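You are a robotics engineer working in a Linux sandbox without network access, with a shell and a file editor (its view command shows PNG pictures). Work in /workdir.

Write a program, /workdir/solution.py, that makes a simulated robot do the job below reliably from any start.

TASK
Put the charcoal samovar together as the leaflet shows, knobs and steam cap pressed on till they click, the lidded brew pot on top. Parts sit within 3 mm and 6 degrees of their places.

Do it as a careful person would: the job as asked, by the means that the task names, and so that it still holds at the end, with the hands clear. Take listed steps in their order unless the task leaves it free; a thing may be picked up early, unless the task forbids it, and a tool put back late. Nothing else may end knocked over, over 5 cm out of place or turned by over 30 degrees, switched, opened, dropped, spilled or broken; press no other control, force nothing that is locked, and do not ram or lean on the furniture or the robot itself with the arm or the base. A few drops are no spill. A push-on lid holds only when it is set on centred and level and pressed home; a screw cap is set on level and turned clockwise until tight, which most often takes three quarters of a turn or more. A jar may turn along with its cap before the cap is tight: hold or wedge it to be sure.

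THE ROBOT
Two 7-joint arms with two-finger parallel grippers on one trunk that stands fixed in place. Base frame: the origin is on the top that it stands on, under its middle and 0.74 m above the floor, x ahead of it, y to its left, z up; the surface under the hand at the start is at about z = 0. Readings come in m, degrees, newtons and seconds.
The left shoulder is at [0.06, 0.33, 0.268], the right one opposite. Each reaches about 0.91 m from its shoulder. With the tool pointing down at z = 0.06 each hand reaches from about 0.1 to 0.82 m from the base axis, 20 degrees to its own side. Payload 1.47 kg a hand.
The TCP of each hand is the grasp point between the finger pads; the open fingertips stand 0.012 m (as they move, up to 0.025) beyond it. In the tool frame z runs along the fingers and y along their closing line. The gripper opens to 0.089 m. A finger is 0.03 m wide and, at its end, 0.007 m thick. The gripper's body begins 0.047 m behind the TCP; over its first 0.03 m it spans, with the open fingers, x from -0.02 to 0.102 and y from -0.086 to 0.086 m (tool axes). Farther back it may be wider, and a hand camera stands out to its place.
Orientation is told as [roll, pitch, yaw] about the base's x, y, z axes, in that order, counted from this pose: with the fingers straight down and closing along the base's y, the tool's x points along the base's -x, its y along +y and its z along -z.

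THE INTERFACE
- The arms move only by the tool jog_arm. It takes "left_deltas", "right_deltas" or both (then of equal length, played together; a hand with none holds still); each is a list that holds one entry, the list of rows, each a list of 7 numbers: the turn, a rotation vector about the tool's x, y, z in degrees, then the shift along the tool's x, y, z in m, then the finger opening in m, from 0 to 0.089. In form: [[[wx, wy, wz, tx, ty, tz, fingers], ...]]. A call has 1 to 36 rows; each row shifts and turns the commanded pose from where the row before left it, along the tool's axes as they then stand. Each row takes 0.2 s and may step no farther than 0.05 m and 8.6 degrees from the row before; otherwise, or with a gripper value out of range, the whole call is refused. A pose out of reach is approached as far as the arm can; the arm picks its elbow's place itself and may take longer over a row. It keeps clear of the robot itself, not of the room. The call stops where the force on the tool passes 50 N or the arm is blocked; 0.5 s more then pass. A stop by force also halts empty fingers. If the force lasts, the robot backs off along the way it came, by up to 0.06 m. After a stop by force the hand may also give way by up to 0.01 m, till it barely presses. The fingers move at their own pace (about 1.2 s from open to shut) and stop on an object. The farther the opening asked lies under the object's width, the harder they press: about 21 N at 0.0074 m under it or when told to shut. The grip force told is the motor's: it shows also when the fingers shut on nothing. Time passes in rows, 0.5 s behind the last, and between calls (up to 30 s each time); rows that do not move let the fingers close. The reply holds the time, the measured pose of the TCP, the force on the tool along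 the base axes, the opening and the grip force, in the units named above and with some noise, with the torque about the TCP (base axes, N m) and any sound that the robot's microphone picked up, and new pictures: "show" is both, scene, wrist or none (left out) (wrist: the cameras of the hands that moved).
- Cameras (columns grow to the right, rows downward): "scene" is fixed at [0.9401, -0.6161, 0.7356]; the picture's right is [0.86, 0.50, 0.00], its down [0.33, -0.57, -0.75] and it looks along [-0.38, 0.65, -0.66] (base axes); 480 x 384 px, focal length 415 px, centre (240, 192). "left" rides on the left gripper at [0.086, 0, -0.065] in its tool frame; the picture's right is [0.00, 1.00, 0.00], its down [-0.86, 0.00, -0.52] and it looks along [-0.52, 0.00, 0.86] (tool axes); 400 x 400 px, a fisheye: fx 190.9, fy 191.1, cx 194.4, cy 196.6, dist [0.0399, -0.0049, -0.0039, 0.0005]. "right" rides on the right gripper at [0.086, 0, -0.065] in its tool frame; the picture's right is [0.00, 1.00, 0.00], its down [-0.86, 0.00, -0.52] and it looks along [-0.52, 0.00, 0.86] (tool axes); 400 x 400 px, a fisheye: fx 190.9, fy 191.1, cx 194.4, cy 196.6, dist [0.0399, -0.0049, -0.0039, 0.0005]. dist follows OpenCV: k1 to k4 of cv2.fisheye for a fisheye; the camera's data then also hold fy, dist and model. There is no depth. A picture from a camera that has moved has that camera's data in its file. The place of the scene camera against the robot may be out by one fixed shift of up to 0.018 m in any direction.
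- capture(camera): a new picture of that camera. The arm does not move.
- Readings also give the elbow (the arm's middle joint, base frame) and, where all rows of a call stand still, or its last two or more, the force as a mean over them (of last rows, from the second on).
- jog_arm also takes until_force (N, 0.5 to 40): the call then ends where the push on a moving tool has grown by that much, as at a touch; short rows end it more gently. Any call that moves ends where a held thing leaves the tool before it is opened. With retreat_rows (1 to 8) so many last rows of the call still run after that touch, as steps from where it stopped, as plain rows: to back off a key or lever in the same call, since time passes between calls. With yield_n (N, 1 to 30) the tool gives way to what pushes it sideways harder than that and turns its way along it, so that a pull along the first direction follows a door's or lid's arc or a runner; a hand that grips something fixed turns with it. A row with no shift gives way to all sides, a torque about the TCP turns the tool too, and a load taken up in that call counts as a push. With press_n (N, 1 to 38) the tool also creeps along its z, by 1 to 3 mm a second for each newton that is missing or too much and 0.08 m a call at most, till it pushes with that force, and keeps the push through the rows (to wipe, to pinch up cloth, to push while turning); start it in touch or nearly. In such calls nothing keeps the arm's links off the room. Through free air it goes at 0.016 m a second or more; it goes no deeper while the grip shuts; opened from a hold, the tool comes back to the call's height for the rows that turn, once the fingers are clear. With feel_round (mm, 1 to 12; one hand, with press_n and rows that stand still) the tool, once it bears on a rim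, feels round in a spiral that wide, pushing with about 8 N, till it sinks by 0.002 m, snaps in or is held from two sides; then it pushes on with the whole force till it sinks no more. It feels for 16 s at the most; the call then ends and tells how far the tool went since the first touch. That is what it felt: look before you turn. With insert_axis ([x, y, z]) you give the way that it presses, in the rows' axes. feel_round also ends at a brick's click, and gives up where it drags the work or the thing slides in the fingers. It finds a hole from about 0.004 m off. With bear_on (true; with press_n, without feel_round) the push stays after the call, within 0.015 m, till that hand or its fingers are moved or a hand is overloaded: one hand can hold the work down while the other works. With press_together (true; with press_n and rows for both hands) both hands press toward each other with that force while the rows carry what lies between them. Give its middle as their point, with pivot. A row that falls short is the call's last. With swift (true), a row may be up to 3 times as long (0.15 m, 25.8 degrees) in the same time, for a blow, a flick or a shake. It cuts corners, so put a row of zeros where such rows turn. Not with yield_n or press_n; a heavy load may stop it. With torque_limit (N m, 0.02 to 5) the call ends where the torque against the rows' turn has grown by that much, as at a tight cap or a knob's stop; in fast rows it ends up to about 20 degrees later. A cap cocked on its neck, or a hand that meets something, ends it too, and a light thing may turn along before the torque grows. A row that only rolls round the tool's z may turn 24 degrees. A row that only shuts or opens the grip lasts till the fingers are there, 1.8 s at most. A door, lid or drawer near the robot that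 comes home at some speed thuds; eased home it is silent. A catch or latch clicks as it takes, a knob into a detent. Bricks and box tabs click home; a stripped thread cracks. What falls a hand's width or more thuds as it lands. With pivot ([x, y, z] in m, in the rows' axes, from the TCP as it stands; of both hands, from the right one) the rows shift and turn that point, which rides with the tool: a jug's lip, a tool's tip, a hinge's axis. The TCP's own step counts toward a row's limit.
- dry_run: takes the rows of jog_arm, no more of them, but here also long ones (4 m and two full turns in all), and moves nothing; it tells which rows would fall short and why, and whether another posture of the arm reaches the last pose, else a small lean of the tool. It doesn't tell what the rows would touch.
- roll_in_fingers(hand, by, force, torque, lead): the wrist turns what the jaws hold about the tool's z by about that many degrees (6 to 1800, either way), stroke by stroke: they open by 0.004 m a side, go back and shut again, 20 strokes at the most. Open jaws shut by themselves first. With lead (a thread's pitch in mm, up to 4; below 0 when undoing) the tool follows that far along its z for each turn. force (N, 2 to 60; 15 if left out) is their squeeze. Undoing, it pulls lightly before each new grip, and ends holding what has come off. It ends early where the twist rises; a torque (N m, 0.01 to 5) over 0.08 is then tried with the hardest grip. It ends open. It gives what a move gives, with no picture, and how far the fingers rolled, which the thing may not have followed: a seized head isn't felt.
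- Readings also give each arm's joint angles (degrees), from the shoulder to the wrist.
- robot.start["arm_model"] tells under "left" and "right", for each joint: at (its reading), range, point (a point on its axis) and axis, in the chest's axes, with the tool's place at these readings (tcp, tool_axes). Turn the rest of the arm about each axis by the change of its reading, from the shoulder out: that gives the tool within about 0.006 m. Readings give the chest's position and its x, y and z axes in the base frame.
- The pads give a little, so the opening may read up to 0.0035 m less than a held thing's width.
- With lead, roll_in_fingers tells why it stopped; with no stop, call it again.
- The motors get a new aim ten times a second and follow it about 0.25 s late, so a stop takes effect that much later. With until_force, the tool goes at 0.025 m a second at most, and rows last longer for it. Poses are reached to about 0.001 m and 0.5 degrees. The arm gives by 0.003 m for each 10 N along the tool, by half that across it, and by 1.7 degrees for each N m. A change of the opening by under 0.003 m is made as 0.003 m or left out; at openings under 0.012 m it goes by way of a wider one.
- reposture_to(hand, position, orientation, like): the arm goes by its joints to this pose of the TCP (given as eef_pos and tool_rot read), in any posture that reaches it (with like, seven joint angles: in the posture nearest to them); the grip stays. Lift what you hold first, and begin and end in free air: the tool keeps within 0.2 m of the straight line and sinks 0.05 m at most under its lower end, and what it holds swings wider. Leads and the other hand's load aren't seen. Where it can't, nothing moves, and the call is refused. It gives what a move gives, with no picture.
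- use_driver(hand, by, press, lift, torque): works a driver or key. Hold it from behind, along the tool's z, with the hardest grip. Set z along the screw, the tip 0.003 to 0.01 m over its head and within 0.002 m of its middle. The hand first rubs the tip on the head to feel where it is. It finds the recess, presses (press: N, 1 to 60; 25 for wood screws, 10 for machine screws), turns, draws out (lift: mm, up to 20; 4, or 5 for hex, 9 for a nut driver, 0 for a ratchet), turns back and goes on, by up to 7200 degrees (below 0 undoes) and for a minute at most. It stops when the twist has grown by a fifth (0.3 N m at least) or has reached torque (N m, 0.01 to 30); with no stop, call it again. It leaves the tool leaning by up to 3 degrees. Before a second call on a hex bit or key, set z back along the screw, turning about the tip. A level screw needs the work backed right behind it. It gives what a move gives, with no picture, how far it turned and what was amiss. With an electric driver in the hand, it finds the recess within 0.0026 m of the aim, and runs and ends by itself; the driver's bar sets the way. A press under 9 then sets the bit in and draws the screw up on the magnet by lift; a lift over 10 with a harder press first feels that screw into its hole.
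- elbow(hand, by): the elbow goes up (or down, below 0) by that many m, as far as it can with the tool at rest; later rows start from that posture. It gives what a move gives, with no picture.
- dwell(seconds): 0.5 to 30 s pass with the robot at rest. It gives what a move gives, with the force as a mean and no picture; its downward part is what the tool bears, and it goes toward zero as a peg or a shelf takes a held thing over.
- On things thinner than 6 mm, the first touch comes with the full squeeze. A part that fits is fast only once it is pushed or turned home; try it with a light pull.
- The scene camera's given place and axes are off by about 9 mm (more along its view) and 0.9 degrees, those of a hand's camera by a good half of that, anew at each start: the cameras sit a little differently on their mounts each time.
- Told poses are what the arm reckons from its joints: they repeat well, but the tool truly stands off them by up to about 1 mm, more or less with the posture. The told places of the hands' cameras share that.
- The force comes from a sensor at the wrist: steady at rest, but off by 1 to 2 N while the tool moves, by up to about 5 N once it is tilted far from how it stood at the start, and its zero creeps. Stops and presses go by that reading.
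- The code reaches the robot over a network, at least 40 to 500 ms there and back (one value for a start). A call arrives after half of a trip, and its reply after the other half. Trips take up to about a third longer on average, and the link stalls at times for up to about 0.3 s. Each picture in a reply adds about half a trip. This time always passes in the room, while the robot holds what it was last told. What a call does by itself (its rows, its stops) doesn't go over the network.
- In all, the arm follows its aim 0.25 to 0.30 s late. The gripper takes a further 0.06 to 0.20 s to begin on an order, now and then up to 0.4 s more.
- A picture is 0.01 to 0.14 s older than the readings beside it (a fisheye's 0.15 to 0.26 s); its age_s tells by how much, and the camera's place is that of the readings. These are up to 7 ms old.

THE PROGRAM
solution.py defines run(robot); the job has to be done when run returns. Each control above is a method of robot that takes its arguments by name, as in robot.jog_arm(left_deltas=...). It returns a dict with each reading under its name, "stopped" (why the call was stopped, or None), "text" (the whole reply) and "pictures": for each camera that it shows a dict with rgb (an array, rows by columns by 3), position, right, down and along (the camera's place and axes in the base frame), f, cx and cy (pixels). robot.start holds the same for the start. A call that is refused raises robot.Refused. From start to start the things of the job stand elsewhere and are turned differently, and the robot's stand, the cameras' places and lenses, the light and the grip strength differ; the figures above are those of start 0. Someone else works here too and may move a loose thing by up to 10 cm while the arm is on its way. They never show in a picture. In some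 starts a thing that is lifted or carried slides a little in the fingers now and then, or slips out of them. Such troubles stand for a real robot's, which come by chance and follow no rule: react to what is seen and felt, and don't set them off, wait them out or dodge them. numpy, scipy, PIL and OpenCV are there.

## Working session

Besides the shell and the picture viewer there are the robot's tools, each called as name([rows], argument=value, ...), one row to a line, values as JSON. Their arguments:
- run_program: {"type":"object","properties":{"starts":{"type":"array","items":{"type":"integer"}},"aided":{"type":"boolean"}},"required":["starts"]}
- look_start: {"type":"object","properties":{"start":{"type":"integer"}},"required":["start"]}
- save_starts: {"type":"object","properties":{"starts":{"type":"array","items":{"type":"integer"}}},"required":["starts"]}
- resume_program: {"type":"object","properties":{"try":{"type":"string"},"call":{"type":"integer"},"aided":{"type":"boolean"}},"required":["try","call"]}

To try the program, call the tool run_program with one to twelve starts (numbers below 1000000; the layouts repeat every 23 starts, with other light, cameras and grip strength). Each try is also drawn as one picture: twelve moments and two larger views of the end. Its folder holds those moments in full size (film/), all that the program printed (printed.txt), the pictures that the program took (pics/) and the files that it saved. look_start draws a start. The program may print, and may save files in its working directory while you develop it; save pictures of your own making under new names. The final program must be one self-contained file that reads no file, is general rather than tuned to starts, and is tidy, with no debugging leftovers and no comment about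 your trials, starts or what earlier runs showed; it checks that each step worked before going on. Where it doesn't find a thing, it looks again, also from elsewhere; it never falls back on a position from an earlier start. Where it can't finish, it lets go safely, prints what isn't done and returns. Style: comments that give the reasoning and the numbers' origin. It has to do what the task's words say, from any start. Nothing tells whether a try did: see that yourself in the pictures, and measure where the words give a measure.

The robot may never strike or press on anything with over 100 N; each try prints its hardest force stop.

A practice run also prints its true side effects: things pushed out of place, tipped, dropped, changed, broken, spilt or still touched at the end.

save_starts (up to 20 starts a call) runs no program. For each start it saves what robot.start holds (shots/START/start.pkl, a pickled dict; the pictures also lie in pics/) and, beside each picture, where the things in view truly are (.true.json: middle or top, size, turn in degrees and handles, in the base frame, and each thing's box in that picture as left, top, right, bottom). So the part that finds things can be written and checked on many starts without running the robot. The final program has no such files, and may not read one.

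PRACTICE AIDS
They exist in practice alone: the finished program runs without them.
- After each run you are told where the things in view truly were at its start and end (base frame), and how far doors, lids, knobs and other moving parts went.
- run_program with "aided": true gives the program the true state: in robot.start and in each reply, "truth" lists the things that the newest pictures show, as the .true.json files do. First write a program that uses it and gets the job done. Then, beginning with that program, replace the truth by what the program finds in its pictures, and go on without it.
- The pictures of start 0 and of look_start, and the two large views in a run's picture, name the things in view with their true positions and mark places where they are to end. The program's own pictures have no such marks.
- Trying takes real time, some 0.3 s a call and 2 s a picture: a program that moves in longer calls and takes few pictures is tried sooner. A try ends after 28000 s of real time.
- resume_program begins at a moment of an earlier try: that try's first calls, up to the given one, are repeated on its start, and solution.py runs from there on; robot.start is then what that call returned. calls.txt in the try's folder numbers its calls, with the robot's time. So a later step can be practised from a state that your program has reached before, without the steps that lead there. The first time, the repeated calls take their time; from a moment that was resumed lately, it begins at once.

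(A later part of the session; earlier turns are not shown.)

```bash
cd /workdir && cat src/50_arm.py src/55_scene.py
```

```text
# ---------------------------------------------------------------- the arms

DOWN = np.diag([-1.0, 1.0, -1.0])  # the tool's axes at roll = pitch = yaw = 0


class Trouble(Exception):
    """A step did not go as it should."""


class Surprise(Trouble):
    """The things do not lie as they are believed to."""


class Chain:
    """Kinematics of one arm, from the joint axes that the robot tells."""

    def __init__(self, model, chest):
        self.at = np.array(model['at'])
        self.points = chest(model['point'])
        self.axes = unit(np.array(model['axis'])) @ chest.R.T
        u, _, vt = np.linalg.svd(np.array(model['tool_axes']).T)
        self.tool = chest @ Pose(model['tcp'], u @ vt)
        self.shoulder = self.points[0]
        self.side = np.sign(self.shoulder[1])

    def forward(self, joints):
        """The tool's pose, and a point and the direction of each joint axis."""
        R, p, points, axes = np.eye(3), np.zeros(3), [], []
        for point, axis, change in zip(self.points, self.axes, joints - self.at):
            points.append(R @ point + p)
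            axes.append(R @ axis)
            R = R @ turn(axis * change)
            p = points[-1] - R @ point
        return Pose(p, R) @ self.tool, np.array(points), np.array(axes)

    def solve(self, pose):
        """Joint angles for the pose with the elbow straight up (third joint at 0), or None."""
        wrist = pose.p - 0.247 * pose.axis - self.shoulder
        if np.linalg.norm(wrist) > 0.72:  # the links from the shoulder to the wrist, laid end to end
            return None
        yaw = bearing((swing(pose.axis, -Z) @ pose.R @ DOWN)[:, 0])
        joints = np.array([-self.side * bearing(wrist), 20, 0, 100, 0, 60,
                           self.side * ((yaw - bearing(wrist)) % 360 - 180)])
        used = [0, 1, 3, 4, 5, 6]
        for _ in range(12):
            tool, points, axes = self.forward(joints)
            error = np.concatenate([pose.p - tool.p, 0.3 * cv2.Rodrigues(pose.R @ tool.R.T)[0].ravel()])
            if np.linalg.norm(error) < 0.0005:
                joints[6] = (joints[6] + 180) % 360 - 180
                return joints
            slope = np.hstack([np.cross(axes, tool.p - points), 0.3 * axes])[used]
            step = np.degrees(np.linalg.solve(slope @ slope.T + 2e-5 * np.eye(6), slope @ error))
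            joints[used] += step * min(1, 25 / np.abs(step).max())
        return None


class Link:
    """The robot, its newest readings, and whether it has heard a click."""

    def __init__(self, robot):
        self.robot, self.reading, self.clicked = robot, robot.start, False

    def call(self, tool, **arguments):
        """Tells why the call was stopped, or None."""
        try:
            self.reading = getattr(self.robot, tool)(**arguments)
        except self.robot.Refused as refusal:
            raise Trouble(f'{tool} was refused: {refusal}') from refusal
        self.clicked |= any(sound in str(self.reading.get('heard')) for sound in ('snap', 'click'))
        return self.reading['stopped']


class Arm:
    """One hand, its camera and the moves that it can make. load is the held part, in the tool frame."""

    def __init__(self, link, name):
        self.link, self.name, self.camera = link, name, Camera()
        start = link.reading
        self.chain = Chain(start['arm_model'][name], Pose(start['chest position'], np.array(start['chest axes']).T))
        self.opening, self.load, self.load_width, self.taken_at = WIDE, None, 0, None
        self.berth = Pose([0.3, self.chain.side * 0.47, 0.33], turn(Z * 180) @ DOWN)  # beside the leaflet, out of the way

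    def read(self, key):
        return np.array(self.link.reading[f'{self.name}_{key}'])

    @property
    def pose(self):
        R = Rotation.from_euler('xyz', self.read('tool_rot'), degrees=True).as_matrix()
        return Pose(self.read('eef_pos'), R @ DOWN)

    @property
    def width(self):
        return float(self.read('grip_width'))

    @property
    def gripping(self):
        """The pads give by up to 3.5 mm; fingers that have closed farther have lost the part."""
        return self.width > self.load_width - 0.0035

    @property
    def parked(self):
        return np.linalg.norm(self.pose.p - self.berth.p) < 0.02

    @property
    def held(self):
        """The load in the base frame."""
        return Thing(self.load.kind, self.pose @ self.load.pose)

    @property
    def grasp(self):
        return Grasp(self.load.pose.inv, round(self.load_width, 4), 0)

    def look(self):
        picture = self.link.robot.capture(camera=self.name)['pictures'][self.name]
        return View(picture, self.camera, self.pose, self.width)

    def jog(self, steps, **options):
        """Play rows of turn and shift with the present opening; tells why they were stopped, or None."""
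        rows = [[*map(float, step), float(self.opening)] for step in steps]
        return self.link.call('jog_arm', **{f'{self.name}_deltas': [rows]}, **options)

    def set_opening(self, opening):
        """A row that only moves the fingers lasts till they are there."""
        if opening != self.opening:
            self.opening = opening
            self.jog([np.zeros(6)])

    def check(self, stopped, goal):
        """A move must end at its goal with the load in the hand; one that is out of reach ends without a word."""
        if self.load and not self.gripping:
            raise Trouble(f'the {self.load.kind.name} slipped out of the fingers')
        if stopped:
            raise Surprise(f'the {self.name} arm was stopped: {stopped}')
        if goal and np.linalg.norm(self.pose.p - goal.p) > 0.005:
            raise Trouble(f'the {self.name} arm fell short')

    def move(self, goal, step=0.03, touch=None):
        """Go straight to the goal, a step (m) a row. With touch, stop at that force (N), and tell if it came."""
        start = self.pose
        twist, shift = turn_of(start.R.T @ goal.R), goal.p - start.p
        n = int(max(np.linalg.norm(shift) / step, np.linalg.norm(twist) / 5)) + 1
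        steps = [np.r_[twist / n, shift / n @ start.R @ turn(twist * k / n)] for k in range(n)] + [np.zeros(6)]
        for first in range(0, n, 35):
            stopped = self.jog(steps[first:first + 35 + (first + 35 >= n)], **{'until_force': touch} if touch else {})
            touched = bool(touch and stopped and 'as was asked' in stopped)
            self.check(not touched and stopped, not touched and first + 35 >= n and goal)
            if touched:
                return True
        return False

    def off(self, goal):
        """How far the tool is from the goal, in mm or degrees, whichever is more."""
        return max(np.linalg.norm(self.pose.p - goal.p) / MM, np.linalg.norm(turn_of(self.pose.R.T @ goal.R)))

    def creep(self, goal, step, force):
        """Go a way that should be free, and back off if it is not."""
        start = self.pose
        if self.off(goal) > 1.5 and self.move(goal, step, force):
            self.move(self.pose.shifted(0.01 * unit(start.p - goal.p)))
            raise Surprise(f'the {self.name} hand met something on its way')

    def settle(self, goal, within):
        """A move ends up to 1.7 mm off; a second and third bring the tool within half a millimetre."""
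        for _ in range(3):
            if self.off(goal) > within:
                self.move(goal, 0.01)

    def press_down(self, force):
        """From a touch, push straight down till something clicks or that force is reached, and ease off again.
        The arm gives by 0.3 to 0.6 mm a newton, and outward as well as up, which would tip the samovar: so it is
        led inward as it goes, and each step makes up for the drift and the sideways force of the last."""
        spot, zero = self.pose.p, self.read('ft_force')
        inward, gone, rest = unit(at_height(self.chain.shoulder - spot, 0)), np.zeros(3), [np.zeros(6)]
        for _ in range(20):
            push = self.read('ft_force') - zero
            if self.link.clicked or push[2] > force or spot[2] - self.pose.p[2] > 0.008:
                break
            step = np.clip((force - push[2]) * 0.3 * MM, 1.5 * MM, 4 * MM) * (0.3 * inward - Z)
            step += at_height(0.7 * (spot - self.pose.p) + 0.12 * MM * push, 0)
            gone += step
            if self.jog([np.r_[0, 0, 0, step @ self.pose.R]] + rest):
                return  # a stop has eased off already
        self.jog([np.r_[0, 0, 0, -gone @ self.pose.R / 4]] * 4 + rest)

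    def let_go(self, opening):
        """Open, and draw back along the fingers."""
        self.load = None
        self.set_opening(opening)
        self.move(self.pose.shifted(-HOVER * self.pose.axis), 0.008)

    def swing_to(self, goal, joints, splits=2):
        """Go by the joints. Unlike a jog, which lets the elbow wander sideways, this keeps it up.
        A swing that is refused for its wide arc is made in halves."""
        orientation = Rotation.from_matrix(goal.R @ DOWN).as_euler('xyz', degrees=True)
        try:
            stopped = self.link.call('reposture_to', hand=self.name, position=goal.p.tolist(),
                                     orientation=orientation.tolist(), like=joints.tolist())
        except Trouble:
            if not splits:
                raise
            halfway = (self.read('joint angles') + joints) / 2
            self.swing_to(self.chain.forward(halfway)[0], halfway, splits - 1)
            return self.swing_to(goal, joints, splits - 1)
        self.check(stopped, goal)
# ---------------------------------------------------------------- what is known of the table

class Scene:
    """The things as they are believed to lie. Parts are loose, placed on the samovar, or in a hand and in no list."""

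    def __init__(self):
        self.samovar = self.leaflet = self.fixtures = None
        self.boards, self.loose, self.placed = [], [], []
        self.whole = SAMOVAR

    def things(self, *but):
        known = [self.samovar, self.leaflet, self.fixtures, *self.boards, *self.loose, *self.placed]
        return [thing for thing in known if thing and thing not in but]

    @property
    def assembly(self):
        """The samovar and what is on it, as one thing."""
        return Thing(self.whole, self.samovar.pose)

    @property
    def top(self):
        return self.whole.high[2]

    def set_placed(self, parts):
        self.placed = parts
        pieces = [piece.moved(self.samovar.pose.inv @ part.pose) for part in parts for piece in part.kind.shape.pieces]
        self.whole = Kind(SAMOVAR.name, SAMOVAR.shape.pieces + pieces, 2, period=360)

    def move_samovar(self, pose):
        for part in self.placed:
            part.pose = pose @ self.samovar.pose.inv @ part.pose
        self.samovar.pose = pose

    def ground(self, points):
        """The height of the table or board under points."""
        height = np.zeros(points.shape[:-1])
        for board in self.boards:
            local = abs(board.pose.inv(points))
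            height[(local[..., 0] < BOARD_HALF[0] * MM) & (local[..., 1] < BOARD_HALF[1] * MM)] = BOARD_TOP * MM
        return height

    def floor(self, points):
        """How low a hand may go. Before the things are found, it stays over the samovar's 0.15 m and, near the
        robot, over the leaflet's 0.265 m. Later it keeps over the tea glasses that stand beyond the left board."""
        if not self.boards:
            return np.where(points[..., 0] < FIELD[0, 0] + 0.02, 0.275, 0.155)
        beyond = points[..., 1] > max(board.pose.p[1] for board in self.boards) + 0.26
        return np.where(beyond, 0.11, self.ground(points))

    def space(self, *but):
        return Space(self.things(*but), self.floor)


class Space:
    """The room that some things and the floor leave for a hand and its arm."""

    EASY = 0.008  # more room than this round the hand is no gain

    def __init__(self, things, floor):
        self.floor, self.strains = floor, {}
        self.points = np.asfortranarray(np.vstack([np.zeros((0, 3))] + [thing.cloud for thing in things]))
        # The leaflet is found to within a centimetre or so, and a touch high up could tip it.
        self.slack = np.concatenate([[]] + [np.minimum(thing.cloud[:, 2] / 12, 0.015) * (thing.kind is LEAFLET)
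                                            for thing in things])
        # What the arm's links could meet: a sample of all that is tall, and all of the leaflet's top edge.
        self.tall = np.union1d(np.flatnonzero(self.points[:, 2] > 0.08)[::5], np.flatnonzero(self.points[:, 2] > 0.26))

    def height(self, tool, hand, behind=1):
        """Of the hand's lowest corner over the floor; only corners behind that tool z count."""
        corners = tool(hand.corners[hand.corners[:, 2] < behind])
        return (corners[:, 2] - self.floor(corners)).min()

    def room(self, tool, hand, shifts=((0, 0, 0),), most=EASY):
        """The narrowest gap between the things and the hand at that pose, shifted in these ways."""
        shifts = np.array(shifts) @ tool.R
        local = tool.R.T @ (self.points.T - tool.p[:, None])

        def within(points, slack, low, high):
            outside = np.maximum(low[:, None] - points, points - high[:, None])
            return np.flatnonzero(np.maximum(np.maximum(*outside[:2]), outside[2]) < most + slack)

        near = within(local, self.slack, hand.low + shifts.min(0), hand.high + shifts.max(0))
        local, slack = local[:, near], self.slack[near]
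        for shift in shifts:
            if most > 0:
                near = within(local, slack, hand.low + shift, hand.high + shift)
                most = (hand.distance(local[:, near].T - shift) - slack[near]).min(initial=most)
        return most

    def link_room(self, chain, joints):
        """The narrowest gap between the things and the arm's links, which are 55 mm in radius. The first 15 cm of the
        upper arm are thicker and bulge inward, as touches on the leaflet's edge tell; they come down that far only
        with the second joint beyond 52 degrees."""
        tall, slack = self.points[self.tall], self.slack[self.tall]
        _, points, axes = chain.forward(joints)

        def gap(a, b, radius):
            off = tall - a
            off -= np.clip(off @ (b - a) / ((b - a) @ (b - a)), 0, 1)[:, None] * (b - a)
            return (np.linalg.norm(off, axis=1) - slack - radius).min(initial=1)

        root = points[0] - 0.035 * np.sign(axes[1, 1]) * chain.side * axes[1]
        bulge = max(gap(root, root + 0.15 * unit(points[2] - points[0]), 0.075), (52 - joints[1]) * 0.003)
        return min(bulge, *(gap(a, b, 0.055) for a, b in pairwise(points[[0, 2, 3, 4, 6]])))

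    def strain(self, arm, tool):
        """0 for an easy posture, growing towards the limits, inf beyond them. The limits keep off the stretched
        elbow, the straight wrist (where the arm flips), the ends of the joints' ranges, the things and the parked
        hand. A hand that leans sideways needs some of the last joint's range to rise. Like poses share one answer."""
        key = arm.name, *np.round(tool.p / 0.01), *np.round(tool.R.ravel() / 0.03)
        if key not in self.strains:
            q = arm.chain.solve(tool)
            margins = np.array([-1] if q is None else [
                q[3] - 30, 172 - q[3], q[5] - 14, 150 - q[5], 110 - abs(q[4]), 168 - abs(q[6]) - abs(q[4]) / 2,
                self.link_room(arm.chain, q) / MM, 220 + arm.chain.side * tool.p[1] / MM])
            self.strains[key] = np.inf if margins.min() < 0 else (np.maximum(1 - margins / 25, 0) ** 2).sum()
        return self.strains[key]

    def access(self, tool, width, rise, clearances):
        """The cost of the narrow places for a hand that carries a part straight up or down by rise, and that
        comes or goes along its fingers, opened by one of the clearances; and the best opening.
        The camera and the gripper's body, whose sizes are known less well than the fingers', keep 6 mm off the floor."""
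        best = np.inf, None
        if self.height(tool, hand_at(width), behind=-0.04) < 0.006:
            return best
        carrying = self.room(tool, hand_at(width), np.arange(0, rise + MM, 0.0125)[:, None] * Z)
        for k, clearance in enumerate(clearances):
            opening = min(width + clearance, WIDE)
            room = self.room(tool, hand_at(opening), np.linspace(0, -HOVER, 4)[:, None] * tool.axis, carrying)
            # Under 3 mm, the errors of sight and a slight slide in the fingers begin to add up to a touch.
            cost = (1 - room / self.EASY) ** 2 + 2 * max(1 - room / 0.003, 0) + 0.3 * k
            if room > 0.001 and cost < best[0]:
                best = cost, opening
            if room == carrying:
                break
        return best
```

```bash
cd /workdir && cat src/60_plan.py
```

```text
# ---------------------------------------------------------------- planning grasps and views
# Costs are in one measure: 1 is about as bad as a joint at its limit or a gap that has all but closed.

HOVER = 0.045  # the open hand stops this far back from a grasp to look
LIFT = 0.025   # a part goes straight up by this much first, which takes the key out of its holder
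MOST_LEAN = 62  # at more the gripper's side meets the table

# Where a part can be pinched: the height on its axis and the width there, how far the fingertips should reach past
# that point (all mm), the directions of the closing line, and a cost. Holds by the ends are for tight places.
AROUND = [heading(azimuth) for azimuth in range(0, 360, 15)]
HOLDS = {GRIP: [(0, 18, 7, AROUND, 0), (0, 55, 7, (Z, -Z), 1.5)],
         KEY: [(38.2, 5.8, 10, (Y, -Y), 0), (38.2, 31.8, 7, (X, -X), 0.5), (38.2, 31.8, 4.5, (X, -X), 0.7),
               (18.75, 18, 6, AROUND, 1)],
         FLUE: [(107, 32, 12, AROUND, 0.2), (13, 32, 12, AROUND, 0.2), (60, 32, 12, AROUND, 0)],
         LID: [(26, 43.2, 6.5, AROUND, 0)],
         CAP: [(11, 16.8, 6, AROUND, 0), (4, 16.8, 6, AROUND, 0.2), (8.85, 17.7, 6, (Z, -Z), 1)],
         KNOB: [(16.6, 19.6, 7.5, AROUND, 0), (4, 17.2, 5, AROUND, 0.5), (10.4, 20.8, 6, (Z, -Z), 1)],
         CROWN: [(28.6, 58, 8.6, AROUND, 0), (3, 43.8, 5, AROUND, 0.5), (17, 34, 12, (Z, -Z), 1)],
         POT: [(32, 58, 12, AROUND, 0)],
         POT_LID: [(20, 13.6, 5.5, AROUND, 0), (8, 40, 6, AROUND, 0.5)]}

Grasp = namedtuple('Grasp', 'pose width cost')  # pose: of the tool, in the part's frame
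Placing = namedtuple('Placing', 'cost pose opening')  # pose: of the part
Plan = namedtuple('Plan', 'cost arm grasp opening placing')


@cache
def grasps_of(kind):
    """The holds with the hand pitched about the closing line, and with the part in the middle of the pads or near
    a corner of them, which lets a leaning hand come closer to the ground."""
    grasps = []
    for height, width, depth, lines, cost in HOLDS[kind]:
        frames = [Pose(Z * height * MM, swing(Y, line)) for line in lines]
        for pitch, side, past in product(range(0, 360, 10), (0, 5, -5, 9.5, -9.5, 12, -12), {depth, min(depth - 2, 5)}):
            R = turn(Y * pitch) @ DOWN
            tool = Pose(-R @ (side * MM, 0, tip_of(width * MM) - past * MM), R)
            grasps += [Grasp(frame @ tool, width * MM, cost + (side / 15) ** 2 + 0.05 * (depth - past)) for frame in frames]
    return grasps


def symmetries(kind, period=None):
    """The turns of a part about its middle that change nothing."""
    return [Pose().nudged(np.r_[0, 0, 0, flip, 0, 0], kind.middle) @ Pose(R=turn(Z * spin))
            for flip in (0, 180)[:1 + kind.reversible] for spin in range(0, 360, period or kind.period or 15)]


def lean_cost(downward, easy=MOST_LEAN):
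    lean = np.degrees(np.arccos(np.clip(downward, -1, 1)))
    return np.where(lean <= min(1.35 * easy, MOST_LEAN), (lean / easy) ** 2, np.inf)


class Destination:
    """Where a part may be put: in any of the attitudes at any of the level sites, each a pose with a cost.
    by_ends tells whether it may be held by its ends for that."""

    def __init__(self, space, attitudes, sites, easy_lean, rise, by_ends=True):
        self.space, self.easy_lean, self.rise, self.by_ends, self.known = space, easy_lean, rise, by_ends, {}
        self.attitudes, self.sites = attitudes, sorted(sites, key=lambda site: site[0])
        self.costs = np.array([cost for cost, _ in attitudes])
        self.ups = np.array([pose.R[2] for _, pose in attitudes])

    def priors(self, axes):
        """The cost of each attitude for a tool that points along these axes of the part."""
        return lean_cost(-axes @ self.ups.T, self.easy_lean) + self.costs

    def visit(self, arm, tool, width):
        """The cost of setting down with the tool at that pose, and the opening to let go with."""
        key = arm.name, width, *np.round(tool.p, 4), *np.round(tool.R.ravel(), 2)
            # Where a corner of the pads meets the ground first, the part may fall the last few millimetres.
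            fall = max(MM - self.space.height(tool, hand_at(width)), 0)
            cost, opening = fall / 0.004 if fall < 0.006 else np.inf, None
            tool = tool.shifted(Z * fall)
            for pose in (tool, tool.shifted(Z * self.rise)):
                if cost < np.inf:
                    cost += self.space.strain(arm, pose) / 2
            if cost < np.inf:
                narrowness, opening = self.space.access(tool, width, self.rise, (0.012, 0.007))
                cost += narrowness
            self.known[key] = cost, opening

    def best(self, arm, grasp, limit=np.inf, now=None):
        """The best placing under the limit for a part in that grasp, or None; near the tool's pose now, if given."""
        priors, best = self.priors(grasp.pose.axis), None
        for k in np.argsort(priors):
            for site_cost, site in self.sites:
                pose = site @ self.attitudes[k][1]
                cost, tool = priors[k] + site_cost, pose @ grasp.pose
                if cost >= limit - 0.05:
                    break
                if now:
                    cost += np.linalg.norm(turn_of(now.R.T @ tool.R)) / 40 + span(now.p, tool.p) / 0.05
                if cost < limit:
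                    more, opening = self.visit(arm, tool, grasp.width)
                    if cost + more < limit:
                        best, limit = Placing(cost + more, pose, opening), cost + more
        return best


def onto(scene, part, seat):
    """A part's seat as a destination. The part comes in from above all that is built, and the hand stays near
    upright. The key alone, which hardly stands by itself, may be brought straight from lying with a leaning hand.
    Fingers on a part's ends would land on the seat: even a grip is only 2 mm longer than its forks at each end."""
    kind = part.kind
    rise = scene.top + 0.02 - Thing(kind, seat).cloud[:, 2].min()
    return Destination(scene.space(part), [(0, Pose(R=seat.R) @ s) for s in symmetries(kind)], [(0, Pose(seat.p))],
                       MOST_LEAN if kind is KEY else 32, rise, by_ends=False)


def aside(scene, part, arms, tilts, bound_for):
    """A free spot on a board as a destination, for the part tilted in one of these ways (cost, degrees). The spot is
    within easy reach of the arm that is nearest now, and of the other if only that can go on to where it is bound."""
    kind = part.kind
    attitudes = []
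    for (cost, tilt), spin in product(tilts, symmetries(kind, 15)):
        pose = Pose(R=turn(X * tilt)) @ spin
        attitudes.append((cost, pose.shifted(-at_height(pose(kind.middle), pose(kind.cloud)[:, 2].min()))))
    half = np.array(BOARD_HALF) * MM - kind.high[1] - 0.025
    spots = np.vstack([board.pose(at_height(lattice(-half, half, 0.015).reshape(-1, 2), BOARD_TOP * MM))
                       for board in scene.boards])
    taken = np.vstack([thing.cloud for thing in scene.things(*scene.boards)])
    room = KDTree(taken[:, :2]).query(spots[:, :2])[0] - span(attitudes[-1][1](kind.cloud), 0).max()
    costs = np.where(room > 0.008, np.maximum(1 - room / 0.06, 0) ** 2, np.inf) + span(spots, part.middle)
    arm = min(arms, key=lambda arm: span(arm.chain.shoulder, part.middle))
    for carrier in [arm] if span(arm.chain.shoulder, bound_for) < 0.68 else arms:
        costs += np.maximum(span(spots, carrier.chain.shoulder) - 0.56, 0) / 0.05
    space, sites = scene.space(part), []
    # A site is turned so that a hand can lean over it from the side to which the part's top is tilted.
    leaning = Pose(0.035 * Z, turn(X * 45) @ turn(Z * 90) @ DOWN)
    while len(sites) < 48 and costs.min() < np.inf:
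        spot, cost = spots[costs.argmin()], costs.min()
        costs[span(spots, spot) < 0.05] = np.inf
        for yaw in (0, 30, 150, 180, 210, 330):
            site = Pose(spot, turn(Z * (bearing(spot - arm.chain.shoulder) + yaw)))
            ease = min(space.strain(arm, tool) + 2 - space.room(tool, hand_at(0.04), most=0.02) / 0.01
                       for tool in (site @ leaning, site @ leaning @ Pose(R=turn(Z * 180))))
            sites.append((cost + min(ease, 1.5), site))
    return Destination(space, attitudes, sites, MOST_LEAN, LIFT)


def resting_places(scene, arms, part, bound_for):
    """Where a part can be put to be taken anew, and whether that rights it: on its foot, or else on its side,
    tilted as it is seen to lie. A squat part may be let go over its foot at up to 0.6 of the tilt that topples it.
    The key lies either on its bow, tilted farther than the hand can right it, or at 71 degrees on its stem and collar."""
    kind = part.kind
    if kind is not GRIP:
        topple = bearing((kind.middle[2], kind.cloud[kind.cloud[:, 2] < 0.2 * MM, 0].max()))
        tilts = [(1.5, 0)] if kind is KEY else [(0, 0), (0.5, 0.4 * topple), (1.5, 0.6 * topple)]
        yield aside(scene, part, arms, tilts, bound_for), part.tipped
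    if part.tipped or kind is KEY:
        tilts = [(0, {KEY: 71, CAP: 97}.get(kind, 90 if kind.reversible else 85))] + [(0.5, 120)] * (kind in (KNOB, CAP))
        yield aside(scene, part, arms, tilts, bound_for), False


def plan_move(scene, arms, part, destination, limit=np.inf):
    """The best arm, grasp and placing to bring the part to the destination at a cost under the limit, or None."""
    space, own = scene.space(part), Space([part], scene.floor)
    grasps = [grasp for grasp in grasps_of(part.kind) if destination.by_ends or abs(grasp.pose.R[2, 1]) < 0.5]
    axes = np.array([grasp.pose.axis for grasp in grasps])
    # A part that is held far to one side of its middle would swing down in the fingers.
    levers = span(part.pose([grasp.pose(Z * tip_of(grasp.width)) for grasp in grasps]), part.middle)
    picking = (np.array([grasp.cost for grasp in grasps]) + lean_cost(-axes @ part.pose.R[2])
               + (np.maximum(levers - 0.02, 0) / 0.02) ** 2)
    priors = picking + destination.priors(axes).min(1) + (destination.sites or [(np.inf,)])[0][0]
    best = Plan(limit, *[None] * 4)
    for k in np.argsort(priors):
        if priors[k] >= best.cost - 0.15:
            break
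        grasp = grasps[k]
        tool = part.pose @ grasp.pose
        if space.height(tool, hand_at(grasp.width)) < 0.0007 or own.room(tool, hand_at(grasp.width + 0.0015)) <= 0:
            continue
        narrowness = None
        for arm in arms:
            strain = sum(space.strain(arm, pose) for pose in (tool, tool.shifted(-HOVER * tool.axis))) / 2
            if priors[k] + strain >= best.cost:
                continue
            if narrowness is None:
                narrowness, opening = space.access(tool, grasp.width, 2 * LIFT, (0.02, 0.011, 0.006))
                if opening and own.room(tool, hand_at(opening), np.linspace(0, -HOVER, 6)[:, None] * tool.axis) < MM:
                    narrowness = np.inf
            cost = picking[k] + strain + narrowness
            if cost < best.cost and (placing := destination.best(arm, grasp, best.cost - cost)):
                best = Plan(cost + placing.cost, arm, grasp, opening, placing)
    return best if best.arm else None


def plan_shove(scene, arms, part):
    """For a part that cannot be grasped where it lies: the arm, the tool pose beside it, and the stroke with which
    the shut fingertips push it to a place with more room and in easier reach, away from the table's far edge."""
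    space, own, hand = scene.space(part), Space([part], scene.floor), hand_at(0)
    things, footprints = KDTree(space.points), KDTree(space.points[:, :2])
    tightest, options = min(things.query(part.cloud)[0].min(), 0.003), []
    for way, length in product(AROUND, (0.04, 0.07, 0.1)):
        path, end = np.linspace(0, length, 12)[:, None] * way, part.middle + length * way
        if (FIELD[0, 0] + 0.05 < end[0] < max(part.middle[0] - 0.01, 0.64)
                and things.query(part.cloud + path[:, None])[0].min() >= tightest):
            reach = min(span(end, arm.chain.shoulder) for arm in arms)
            cost = max(0.08 - footprints.query(end[:2])[0], 0) / 0.02 + max(reach - 0.56, 0) / 0.05 + length / 0.2
            options += [(cost + lean_cost(np.cos(np.radians(pitch))), way, length, turn(Z * spin) @ turn(Y * pitch) @ DOWN)
                        for spin in bearing(way) + np.arange(0, 360, 90) for pitch in range(-60, 61, 15)]
    for _, way, length, R in sorted(options, key=lambda option: option[0]):
        # The lowest edge of the fingertips begins 2 mm over the ground and 2 cm behind the part, which leaves a gap of 12 mm.
        corners = hand.corners @ R.T
        lowest = corners[corners[:, 2] < corners[:, 2].min() + MM].mean(0)
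        behind = 0.02 + ((part.middle - part.cloud) @ way).max()
        tool = Pose(at_height(part.middle - behind * way, scene.ground(part.cloud).max() + 0.002) - lowest, R)
        stroke, coming = (length + 0.012) * way, np.linspace(0, -HOVER, 5)[:, None] * tool.axis
        shifts = np.vstack([coming, np.linspace(0, 1, 12)[:, None] * stroke, stroke + coming])
        if space.height(tool, hand) > 0 and own.room(tool, hand, coming) > 0.002 and space.room(tool, hand, shifts) > 0.003:
            for arm in sorted(arms, key=lambda arm: span(arm.chain.shoulder, part.middle)):
                if all(space.strain(arm, tool.shifted(shift)) < 2.5 for shift in (0 * Z, coming[-1], stroke, shifts[-1])):
                    return arm, tool, stroke
    raise Trouble(f'no hand can get at the {part.kind.name}')


def plan_press(scene, arms, part):
    """The arm and the tool pose with which the shut fingertips rest on top of a part.
    A hand that has to lean touches with the outer edge of one tip, 7 mm from the middle."""
    destination, options = onto(scene, part, part.pose), []
    for arm, lean in product(arms, range(-30, 31, 10)):
        R = turn(X * lean) @ DOWN
        contact = (0, -0.007 * np.sign(lean), tip_of(0))
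        grasp = Grasp(Pose(Z * part.kind.high[2] - R @ contact, R), 0, 0)
        if placing := destination.best(arm, grasp):
            options.append((placing.cost + 0.3 * arm.parked, arm, placing.pose @ grasp.pose))
    if not options:
        raise Trouble(f'no hand can get at the {part.kind.name} to press it')
    return min(options, key=lambda option: option[0])[1:]


def viewpoints(scene, arm, target, distance, count, elevations, subject=None):
    """Up to count tool poses from which the camera sees the target from different sides, in an order that turns
    the wrist one way. subject is the thing that is looked at."""
    space, hiders = scene.space(), scene.things(subject)
    outward = np.cross(unit(at_height(target - arm.chain.shoulder, 0)), Z)
    options = []
    for yaw, elevation, farther, lean in product(range(0, 360, 20), elevations, (1, 1.3, 1.7), (0, 15, 30)):
        direction = turn(Z * yaw) @ turn(Y * elevation) @ -X
        R = turn(outward * lean) @ turn(Z * yaw) @ DOWN
        if angle(R @ LENS.axis, -direction) < 35:
            cost = 2 * (farther - 1) + lean / 40 + abs(elevation - elevations[0]) / 40
            options.append((cost, direction, Pose(target + farther * distance * direction - R @ LENS.p, R)))

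    @cache
    def cost_of(k):
        cost, direction, tool = options[k]
        eye, hand = tool(LENS.p), hand_at(WIDE)
        if (space.height(tool, hand) < 0.015 or space.strain(arm, tool) == np.inf or space.room(tool, hand, most=0.015) < 0.015
                or hand.cast(LENS.p, -direction[None] @ tool.R, 0.005)[0] < np.inf):
            return np.inf
        rays = unit(target + 0.008 * SIGHTS[::20] - eye)
        hidden = np.min([np.full(len(rays), 9)] + [thing.cast(eye, rays)[0] for thing in hiders], 0)
        return cost + space.strain(arm, tool) + 3 * np.mean(hidden < np.linalg.norm(target - eye) - 0.02)

    chosen = []
    spacing = min(55, 170 / count)
    for _ in range(count):
        crowding = [sum(4 * max(1 - angle(direction, options[j][1]) / spacing, 0) ** 2 for j in chosen)
                    for _, direction, _ in options]
        best, least = None, 5
        for k in sorted(range(len(options)), key=lambda k: options[k][0] + crowding[k]):
            if options[k][0] + crowding[k] < least - 0.05 and cost_of(k) + crowding[k] < least:
                best, least = k, cost_of(k) + crowding[k]
        chosen += [] if best is None else [best]
    poses = sorted((options[k][2] for k in set(chosen)), key=lambda tool: arm.chain.solve(tool)[6])
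    return poses if arm.read('joint angles')[6] < 0 else poses[::-1]


def plan_route(scene, arm, goal, opening):
    """The lowest way to the goal: straight up to a first pose, by the joints to a second (given with its joint
    angles), straight down. Since anything may have been moved by 10 cm, it passes over the height of the tallest
    loose part, and over the samovar's within that much of it."""
    chain, space = arm.chain, scene.space()
    tallest = max([0.065] + [top for part in scene.loose if (top := part.cloud[:, 2].max()) < 0.14])
    hands = Hand(arm.width, arm.load), Hand(arm.width if arm.load else opening, arm.load)

    def raised(pose, hand, height):
        """Where the arm can't reach so high, or something overhangs, the pose is drawn back as well."""
        low, needed = chain.solve(pose), space.room(pose, hand, most=0.002)
        inward, back = unit(at_height(chain.shoulder - pose.p, 0)), -at_height(pose.axis, 0)
        for aside_by in (0 * Z, 0.03 * inward, 0.06 * back, 0.06 * inward, 0.12 * back, 0.1 * inward, *0.06 * np.array(AROUND[::3])):
            shift = Z * max(height - pose.p[2], 0) + aside_by
            q = chain.solve(pose.shifted(shift))
            if (q is not None and q[3] > 22 and q[5] > 8 and abs(q[6]) < 172 and (low is None or abs(q[6] - low[6]) < 90)
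                    and space.room(pose, hand, np.linspace(0, 1, 10)[1:, None] * shift, 0.002) >= needed - 0.001):
                return pose.shifted(shift), q
        return None

    def clear(q):
        tool, hand = chain.forward(q)[0], hands[1]
        corners = tool(hand.corners)
        if scene.samovar:
            near = span(corners, scene.samovar.pose.p) < 0.2
            if (corners[:, 2] < np.where(near, scene.top, tallest) + 0.015).any():
                return False
        return space.height(tool, hand) > 0.015 and space.room(tool, hand, most=0.02) == 0.02 and space.link_room(chain, q) > 0

    for height in np.arange(min(arm.pose.p[2], goal.p[2]), 0.45, 0.025):
        up, down = raised(arm.pose, hands[0], height), raised(goal, hands[1], height)
        if up and down and all(map(clear, np.linspace(up[1], down[1], int(abs(down[1] - up[1])[:6].max() / 2
                                                                          + abs(down[1] - up[1])[6] / 15) + 2))):
            return up[0], *down
    raise Trouble(f'the {arm.name} arm finds no free way')
```

```bash
cd /workdir && cat src/70_job.py
```

```text
# ---------------------------------------------------------------- the job

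# The leaflet's steps in their order. Each part has its place on a base (mm, in the base's frame), is free of the
# others when entry mm above it, and finds its way in from about play mm off.
Step = namedtuple('Step', 'kind base place entry play')
STEPS = [Step(kind, base, Pose(np.array(at) * MM, turn(X * 90 * (kind is GRIP))), entry * MM, play * MM)
         for kind, base, at, entry, play in [
             (GRIP, SAMOVAR, (88, 0, 125.6), 13, 2), (GRIP, SAMOVAR, (-88, 0, 125.6), 13, 2),
             (KEY, SAMOVAR, (0, -88, 72.5), 18, 2.5), (FLUE, SAMOVAR, (0, 0, 66.4), 15, 3), (LID, SAMOVAR, (0, 0, 143), 43, 3),
             (CAP, LID, (0, 40, 13.5), 8, 1.5), (KNOB, LID, (40, 0, 14), 7.5, 1.5), (KNOB, LID, (-40, 0, 14), 7.5, 1.5),
             (CROWN, LID, (0, 0, 32), 11, 2.5), (POT, CROWN, (0, 0, 24), 10, 2.5), (POT_LID, POT, (0, 0, 45), 7, 2)]]
PRESSED = CAP, KNOB
SEARCH_ORDER = LID, FLUE, POT, CROWN, POT_LID, KEY, GRIP, KNOB, CAP  # large and plain ones first

SEEN = 0.35  # a thing that is there has about 0.6 of its edges borne out, one that is not about 0.2
TOUCH = 3    # N, just over the noise of the force reading while the tool moves
BUMP = 7     # N, on ways that should be free
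REGRASP = 1  # the cost of having to put a part down and take it anew


class Job:
    """Finds the things, and takes the steps one by one, each till it is seen or felt to have worked."""

    def __init__(self, robot):
        self.link, self.scene = Link(robot), Scene()
        self.arms = [Arm(self.link, name) for name in ('left', 'right')]
        self.done, self.shaken = {}, False  # the part of each step that is done; if there was trouble since their check
        self.surveys = self.detours = self.doubts = 0

    @property
    def open_steps(self):
        return [step for step in STEPS if step not in self.done]

    def seat_of(self, step):
        base = next(thing for thing in [self.scene.samovar] + self.scene.placed if thing.kind is step.base)
        return base.pose @ step.place

    # ------------------------------------------------------------ getting about

    def go(self, arm, goal, opening):
        up, down, joints = plan_route(self.scene, arm, goal, opening)
        if arm.off(up) > 1.5:
            arm.move(up, 0.015 if arm.load else 0.03)
        if not arm.load:
            arm.set_opening(opening)
        arm.swing_to(down, joints)
        arm.creep(goal, 0.01, BUMP)

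    def park(self, arms):
        for arm in arms:
            if not arm.parked:
                self.go(arm, arm.berth, WIDE)

    def travel(self, arm, goal, opening=WIDE):
        """Only one arm is over the table at a time."""
        self.park([other for other in self.arms if other is not arm])
        self.go(arm, goal, opening)

    # ------------------------------------------------------------ looking

    def look_at(self, target, distance, count, elevations, subject=None, arms=None):
        """Pictures of the target from several sides, by an empty hand: best the one that is out, else the nearer."""
        arms = sorted((arm for arm in arms or self.arms if not arm.load),
                      key=lambda arm: np.linalg.norm(arm.chain.shoulder - target) + 0.1 * arm.parked)
        for arm in arms:
            poses = viewpoints(self.scene, arm, target, distance, count, elevations, subject)
            if len(poses) >= (2 if arm is arms[-1] else count):
                views = []
                for pose in poses:
                    self.travel(arm, pose)
                    views.append(arm.look())
                return views
        raise Trouble('no hand finds room to look from')

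    def survey(self, arm):
        """Pictures of that arm's half of the table; each survey is taken from other places."""
        self.surveys += 1
        shift = 0.06 * heading(110 * self.surveys) * (self.surveys > 2)
        return self.look_at(np.array([0.52, arm.chain.side * 0.27, 0]) + shift, 0.325, 6, (63, 75), arms=[arm])

    def calibrate(self, arm):
        """Finds the samovar and corrects the mount of that hand's camera on it. Gives a survey by that hand."""
        for _ in range(3):
            arm.camera.mount = Pose()
            wide = self.survey(arm)
            body = find_standing(BODY, [Evidence(view, []) for view in wide], (0.3, -0.3), (0.8, 0.3), 0.02, [0])
            self.scene.samovar = self.scene.samovar or Thing(SAMOVAR, body.pose)
            self.scene.move_samovar(Pose(body.pose.p, self.scene.samovar.pose.R))
            near = self.look_at(body.pose.p + 0.11 * Z, 0.2, 5, (50, 75), self.scene.samovar, [arm])
            samovar = find_samovar(SAMOVAR, near, [], body.pose.p, calibrate=True)
            samovar = fit(samovar, near + wide, [], level(0.003, 2), (4, 3, 2, 2, 1.5, 1.5), calibrate=True)
            if min(support(samovar, [view], [])[0] for view in near) > SEEN and self.bears_out(samovar, near, []) > 0.45:
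                self.scene.move_samovar(samovar.pose)
                return wide
        raise Trouble('the samovar is not found')

    def take_bearings(self):
        scene = self.scene
        views = [view for arm in self.arms for view in self.calibrate(arm)]
        scene.leaflet = find_leaflet([Evidence(view, scene.things()) for view in views], scene.things())
        self.find_the_rest(views)

    def find_the_rest(self, views):
        """The boards, and all parts that are not accounted for."""
        scene = self.scene
        known = scene.things(scene.fixtures, *scene.boards)
        evidence = [Evidence(view, known) for view in views]
        scene.boards = find_boards(evidence, known)
        scene.fixtures = find_fixtures(scene.boards, views, known + scene.boards)
        missing = Counter(step.kind for step in STEPS) - Counter(part.kind for part in scene.placed + scene.loose)
        for kind in sorted(missing.elements(), key=SEARCH_ORDER.index):
            if part := find_part(kind, evidence, scene):
                scene.loose.append(part)
                for e in evidence:
                    e.explain(part)

    def review(self):
        """Finds the samovar anew, and all that lies on the table."""
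        self.scene.loose = [part for part in self.scene.loose if part.aloft]
        views = [view for arm in self.arms for view in self.survey(arm)]
        self.refind_samovar()
        self.find_the_rest(views)

    @staticmethod
    def bears_out(samovar, views, others):
        """The support for the samovar's place and, by its fittings, for its turn; 1 if too little of it shows.
        The thin fittings blur more than the rest and get about 0.75 of its support."""
        parts = (samovar, others, 1), (Thing(FITTINGS, samovar.pose), others + [samovar], 0.75)
        shares = [(*support(thing, views, hiders), usual) for thing, hiders, usual in parts]
        return min([1] + [share / usual for share, length, usual in shares if length > 150])

    def track_samovar(self, views, others):
        """Follows small shifts of the samovar, which slides at a light push. Tells if it is still there."""
        samovar = fit(self.scene.assembly, views, others, level(0.003, 2), (6, 4, 3, 2, 1.5))
        if self.bears_out(samovar, views, others) < SEEN:
            return False
        self.scene.move_samovar(samovar.pose)
        return True

    def refind_samovar(self):
        scene = self.scene
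        for distance in (0.28, 0.34):
            views = self.look_at(scene.samovar.pose.p + Z * scene.top / 2, distance, 3, (58, 70), scene.samovar)
            others = scene.things(scene.samovar, *scene.placed)
            samovar = find_samovar(scene.whole, views, others, scene.samovar.pose.p)
            if self.bears_out(samovar, views, others) > SEEN:
                return scene.move_samovar(samovar.pose)
        raise Trouble('the samovar is not found again')

    def seek(self, kind, near, views, ruled_out):
        """A part of that kind that is not known yet: in these views, else on a new survey of the nearer half of the
        table, else of both. Till all is seen, a doubtful find does not count."""
        scene = self.scene
        arms = sorted(self.arms, key=lambda arm: np.linalg.norm(arm.chain.shoulder - near))
        for arm, least in zip([None] + arms, (0.8, 0.75, 0.4)):
            views = views + self.survey(arm) if arm else views
            evidence = [Evidence(view, scene.things()) for view in views]
            if views and (part := find_part(kind, evidence, scene, ruled_out, least)):
                scene.loose.append(part)
                return part
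        raise Trouble(f'the {kind.name} is not found')

    def locate(self, kind, near):
        """The loose part of that kind which is nearest to a place, as close pictures show it."""
        scene, ruled_out = self.scene, []
        known = [part for part in scene.loose if part.kind is kind]
        part = min(known, key=lambda p: np.linalg.norm(p.middle - near)) if known else self.seek(kind, near, [], [])
        while True:
            views = self.look_at(part.middle, 0.13 + kind.radius, 3, (58, 45, 72), part)
            found, value = examine(part, views, scene.things(part), scene.ground)
            if value > SEEN:
                part.pose = found.pose
                return part
            scene.loose.remove(part)
            ruled_out.append(part.middle)
            if len(ruled_out) > 3:
                raise Surprise(f'the {kind.name} is not where it seemed to be')
            part = self.seek(kind, part.middle, views, ruled_out)

    def check_load(self, arm, view, lifted=True):
        held, share = find_load(arm.held, view, self.scene.things(), lifted)
        if share > 0.7 * SEEN:
            arm.load = Thing(held.kind, view.tool.inv @ held.pose)

    # ------------------------------------------------------------ taking and putting

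    def take(self, part, plan):
        arm, grasp, others = plan.arm, plan.grasp, self.scene.things(part)
        tool = part.pose @ grasp.pose
        self.travel(arm, tool.shifted(-HOVER * tool.axis), plan.opening)
        view = arm.look()
        seen = fit(part, [view], others, level(0.0015, 2), (3, 2, 1.5))
        share, length = support(seen, [view], others)
        if length > 20 and share < 0.7 * SEEN:
            raise Trouble(f'the {part.kind.name} has moved')
        # One picture tells little of the distance, so only what lies across the line of sight is corrected.
        sight = unit(part.middle - view.pose.p)
        part.pose = seen.pose.shifted(at_height((part.middle - seen.middle) @ sight * sight, 0))
        tool = part.pose @ grasp.pose
        arm.settle(tool.shifted(-HOVER * tool.axis), 1.5)
        try:
            arm.creep(tool, 0.005, 5)
            arm.settle(tool, 0.7)
            arm.set_opening(0)
            if abs(arm.width - grasp.width) > 0.0035:
                raise Trouble(f'the fingers did not close on the {part.kind.name} as they should')
        except Trouble:
            arm.let_go(plan.opening)
            raise
        # The pads have drawn the part to their middle; across them it is where it lay.
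        load = grasp.pose.inv.shifted((tool.p - arm.pose.p) @ tool.R * (1, 0, 1))
        arm.load, arm.load_width, arm.taken_at = Thing(part.kind, load), arm.width, arm.pose
        self.scene.loose.remove(part)
        self.check_load(arm, arm.look(), lifted=False)
        arm.move(arm.pose.shifted(Z * LIFT), 0.008)

    def release(self, arm, opening):
        part = arm.held
        self.scene.loose.append(part)
        arm.let_go(opening)
        return part

    @staticmethod
    def aim(arm, destination, now=None):
        """The tool's pose and the opening for putting the load there, as it now sits in the fingers."""
        placing = destination.best(arm, arm.grasp, now=now)
        if not placing:
            raise Trouble(f'the {arm.load.kind.name} cannot be put down the way it is held')
        return placing.pose @ arm.grasp.pose, placing.opening

    def put_aside(self, arm, destination):
        tool, _ = self.aim(arm, destination)
        self.travel(arm, tool.shifted(Z * (destination.rise + 0.01)))
        self.check_load(arm, arm.look())
        tool, opening = self.aim(arm, destination, arm.pose)
        arm.settle(tool.shifted(Z * destination.rise), 1.5)
        arm.move(tool.shifted(-Z * 0.008), 0.002, TOUCH)
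        self.release(arm, opening)

    def shove(self, part):
        arm, tool, stroke = plan_shove(self.scene, self.arms, part)
        self.travel(arm, tool.shifted(-HOVER * tool.axis), 0)
        arm.creep(tool, 0.005, 5)
        arm.settle(tool, 0.7)
        arm.move(tool.shifted(stroke), 0.004, BUMP)
        part.pose = part.pose.shifted(unit(stroke) * max(span(arm.pose.p, tool.p) - 0.012, 0))
        arm.let_go(0)

    def line_up(self, arm, step):
        """Brings the load close over its seat, guided by pictures that show both. Gives the aim."""
        scene, tool = self.scene, None

        def aim(now):
            destination = onto(scene, arm.load, self.seat_of(step))
            return *self.aim(arm, destination, now), destination.rise

        for _ in range(4):
            tool, _, rise = aim(tool)
            self.travel(arm, tool.shifted(Z * rise))
            view = arm.look()
            self.check_load(arm, view)
            if not self.track_samovar([view], [arm.held]):
                self.refind_samovar()
                continue
            tool = aim(tool)[0]
            arm.creep(tool.shifted(Z * rise), 0.01, BUMP)
            arm.creep(tool.shifted(Z * (step.entry + 0.006)), 0.004, TOUCH + 1)
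            view = arm.look()
            self.check_load(arm, view)
            if self.track_samovar([view], [arm.held]):
                return aim(tool)[:2]
        raise Trouble(f'the {step.kind.name} could not be lined up')

    def feel_in(self, arm, tool, step):
        """Lowers the load till it is home, with the tool at that pose. Where it lands on a rim, it hops round
        the aim: feeling sideways would drag the samovar along. 8 N is the most that does not slide a part, and bends
        the arm by up to 5 mm. A part that has clicked is not lifted again, as it would take the lid along."""
        for hop in [0 * X] + [ring * step.play * heading(yaw + 30 * ring) for ring in (1, 2) for yaw in range(0, 360, 60)]:
            over = tool.shifted(hop + Z * (step.entry + 0.004))
            if hop.any():
                arm.move(Pose(at_height(arm.pose.p, over.p[2]), over.R), 0.005)
            arm.settle(over, 0.4)
            for force in (TOUCH, 8, 8):
                arm.move(tool.shifted(hop - Z * 0.008), 0.002, force)
                gap = arm.pose.p[2] - tool.p[2]
                if gap < -0.006:
                    raise Trouble(f'the {step.kind.name} met no seat')
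                if gap < 0.0025:
                    return
                if gap > step.entry - 0.003 and not self.link.clicked:
                    break
            if self.link.clicked:
                return
        raise Trouble(f'the {step.kind.name} does not go in')

    def sits(self, part, step):
        """The task allows 3 mm and 6 degrees, and the lid only 4.3 degrees, which shift its pins by 3 mm; the rest is
        for the error of the measurement. A part that is still to be pressed home only has to be on its pin."""
        shift, tilt = difference(part, self.seat_of(step))
        if step.kind in PRESSED:
            return shift < 0.005 and tilt < 20
        return shift < 0.0025 and tilt < (3.3 if step.kind is LID else 4.5)

    def confirm(self, part, step):
        scene, kind = self.scene, step.kind
        views = self.look_at(part.middle, 0.13 + kind.radius, 2 + (kind is LID), (45, 58, 35), part)
        if not self.track_samovar(views, [part]):
            self.refind_samovar()
        others = scene.things(part)
        found = fit(Thing(kind, self.seat_of(step)), views, others, loose(0.002, 3), (5, 4, 3, 2, 1.5))
        if kind is LID:
            found = fit(with_pins_found(found, views, others), views, others, loose(0.001, 2), (2, 1.5))
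        if support(found, views, others)[0] < SEEN or not self.sits(found, step):
            raise Trouble(f'the {kind.name} does not sit right')
        part.pose = found.pose

    def press(self, part, step):
        """A part slides in the fingers long before it clicks, so it is pressed with the shut fingertips. Such a fit
        may take about 35 N; the robot stops by itself at 50."""
        part.pose = self.seat_of(step)
        arm, tool = plan_press(self.scene, self.arms, part)
        self.travel(arm, tool.shifted(Z * 0.015), 0)
        arm.settle(tool.shifted(Z * 0.015), 0.7)
        felt = arm.move(tool.shifted(-Z * 0.005), 0.002, TOUCH) and arm.pose.p[2] > tool.p[2] - 0.003
        if felt and not self.link.clicked:
            arm.press_down(42)
        arm.move(tool.shifted(Z * 0.02), 0.005)
        if not (felt or self.link.clicked):
            raise Trouble(f'the {part.kind.name} is not felt on its seat')

    # ------------------------------------------------------------ one step

    def best_move(self, part, seat, detours=True):
        """The cost of the best move that takes the part to its seat or to where it is better to take, its plan, and
        that resting place. A detour that does not right the part is judged together with the move after it, and grows
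        dearer with each one made, lest the part be carried round for ever."""
        scene, best = self.scene, (np.inf, None, None)
        ready = part.kind in (GRIP, KEY) or not part.tipped
        if plan := ready and plan_move(scene, self.arms, part, onto(scene, part, seat)):
            best = plan.cost, plan, None
        for rest, rights_it in resting_places(scene, self.arms, part, seat.p) if best[0] > 2 * REGRASP else ():
            if plan := (rights_it or detours) and plan_move(scene, self.arms, part, rest, best[0] - REGRASP):
                cost = plan.cost + REGRASP
                if not rights_it:
                    lying, part.pose = part.pose, plan.placing.pose
                    cost += min(self.best_move(part, seat, False)[0], 20) + self.detours
                    part.pose = lying
                best = min(best, (cost, plan, rest), key=lambda move: move[0])
        return best

    def choose(self, part, step):
        """What to move, how, and where to unless it is the seat: the part, or else a neighbour that is in the way."""
        scene, seat = self.scene, self.seat_of(step)
        _, plan, rest = self.best_move(part, seat)
        if plan:
            return part, plan, rest
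        for other in [other for other in scene.loose if other is not part and span(other.middle, part.middle) < 0.13]:
            scene.loose.remove(other)
            in_the_way = self.best_move(part, seat)[1]
            scene.loose.append(other)
            if in_the_way:
                other = self.locate(other.kind, other.middle)
                for rest, _ in resting_places(scene, self.arms, other, seat.p):
                    if plan := plan_move(scene, self.arms, other, rest):
                        return other, plan, rest
        return part, None, None

    def book(self, part, step):
        """A seated part is level at its seat's height. Sight errs as much as the hand, so the part counts as halfway
        between where it was seen and where it belongs; that also keeps errors from adding up in the stack."""
        seat = self.seat_of(step)
        yaw = (bearing(seat.R.T @ part.pose.R[:, 0]) + 90) % 180 - 90 if step.kind.period else 0
        part.pose = Pose(at_height((part.middle + seat.p) / 2, seat.p[2]), turn(Z * yaw / 2) @ seat.R)
        self.scene.loose.remove(part)
        self.done[step] = part
        self.scene.set_placed(list(self.done.values()))

    def check_over(self):
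        """A fall or a bump may unseat what nothing holds down: the grips, the key and the top of the stack.
        Each of these steps is open again till its part is seen to sit."""
        done = [step for step in STEPS if step in self.done]
        for step in done:
            if step.kind in (GRIP, KEY) or step is done[-1] and step.kind not in PRESSED:
                part = self.done.pop(step)
                self.scene.set_placed(list(self.done.values()))
                self.scene.loose.append(part)
                self.confirm(part, step)
                self.book(part, step)
        self.shaken = False

    def advance(self, step):
        """Moves one part: to its place if that can be done, else so that it can be done next."""
        part = self.locate(step.kind, self.seat_of(step).p)
        if self.shaken and not part.aloft:
            self.check_over()
        if not self.sits(part, step):
            part, plan, destination = self.choose(part, step)
            if not plan:
                return self.shove(part)
            self.take(part, plan)
            if destination:
                self.detours += 1
                return self.put_aside(plan.arm, destination)
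            tool, opening = self.line_up(plan.arm, step)
            self.feel_in(plan.arm, tool, step)
            part = self.release(plan.arm, opening)
            if step.kind not in PRESSED:
                self.confirm(part, step)
        if step.kind in PRESSED and not self.link.clicked:
            self.press(part, step)
            if not self.link.clicked:
                print(f'The {step.kind.name} was pressed hard, but no click was heard.')
        self.book(part, step)
        self.link.clicked, self.detours, self.doubts = False, 0, 0

    def free_hands(self):
        """A part that was lost is first looked for under the hand: in its seat, on the samovar or on the table.
        One that is still held is put down on a board, or failing that where it was taken."""
        scene = self.scene
        for arm in self.arms:
            if arm.load and not arm.gripping:
                part, seat, arm.load = arm.held, self.seat_of(self.open_steps[0]), None
                over_body = span(part.cloud, scene.samovar.pose.p).min() < 0.052
                fall = max((part.cloud[:, 2] - (scene.top if over_body else scene.ground(part.cloud))).min(), 0)
                scene.loose.append(Thing(part.kind, seat if span(part.middle, seat.p) < 0.015 else part.pose.shifted(-Z * fall)))
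            if arm.load:
                places = resting_places(scene, [arm], arm.held, scene.samovar.pose.p)
                if destination := next((place for place, _ in places if place.best(arm, arm.grasp)), None):
                    self.put_aside(arm, destination)
                else:
                    self.travel(arm, arm.taken_at.shifted(Z * LIFT))
                    arm.move(arm.taken_at, 0.002, TOUCH)
                    self.release(arm, min(arm.load_width + 0.01, WIDE))

    def work(self):
        """Goes on with the first open step till none is left and all is seen to sit. After a surprise, and after every
        third other trouble, the whole table is looked over."""
        tries = Counter()
        while tries[step := next(iter(self.open_steps), None)] < 30:
            tries[step] += 1
            try:
                self.free_hands()
                if self.doubts >= 3:
                    self.doubts = 0
                    self.review()
                if not step:
                    return self.check_over()
                self.advance(step)
            except Trouble as trouble:
                print(f'Trying again: {trouble}.')
                self.doubts += 3 if isinstance(trouble, Surprise) else 1
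                self.shaken, self.detours = True, 0
        raise Trouble('too many tries')


def run(robot):
    job = Job(robot)
    try:
        job.take_bearings()
        job.work()
    except Trouble as trouble:
        print(f'Giving up: {trouble}. Not in place:', ', '.join(step.kind.name for step in job.open_steps) or 'nothing')
    try:
        job.free_hands()
        job.park(job.arms)
    except Trouble as trouble:
        print(f'The hands are not clear: {trouble}.')
```

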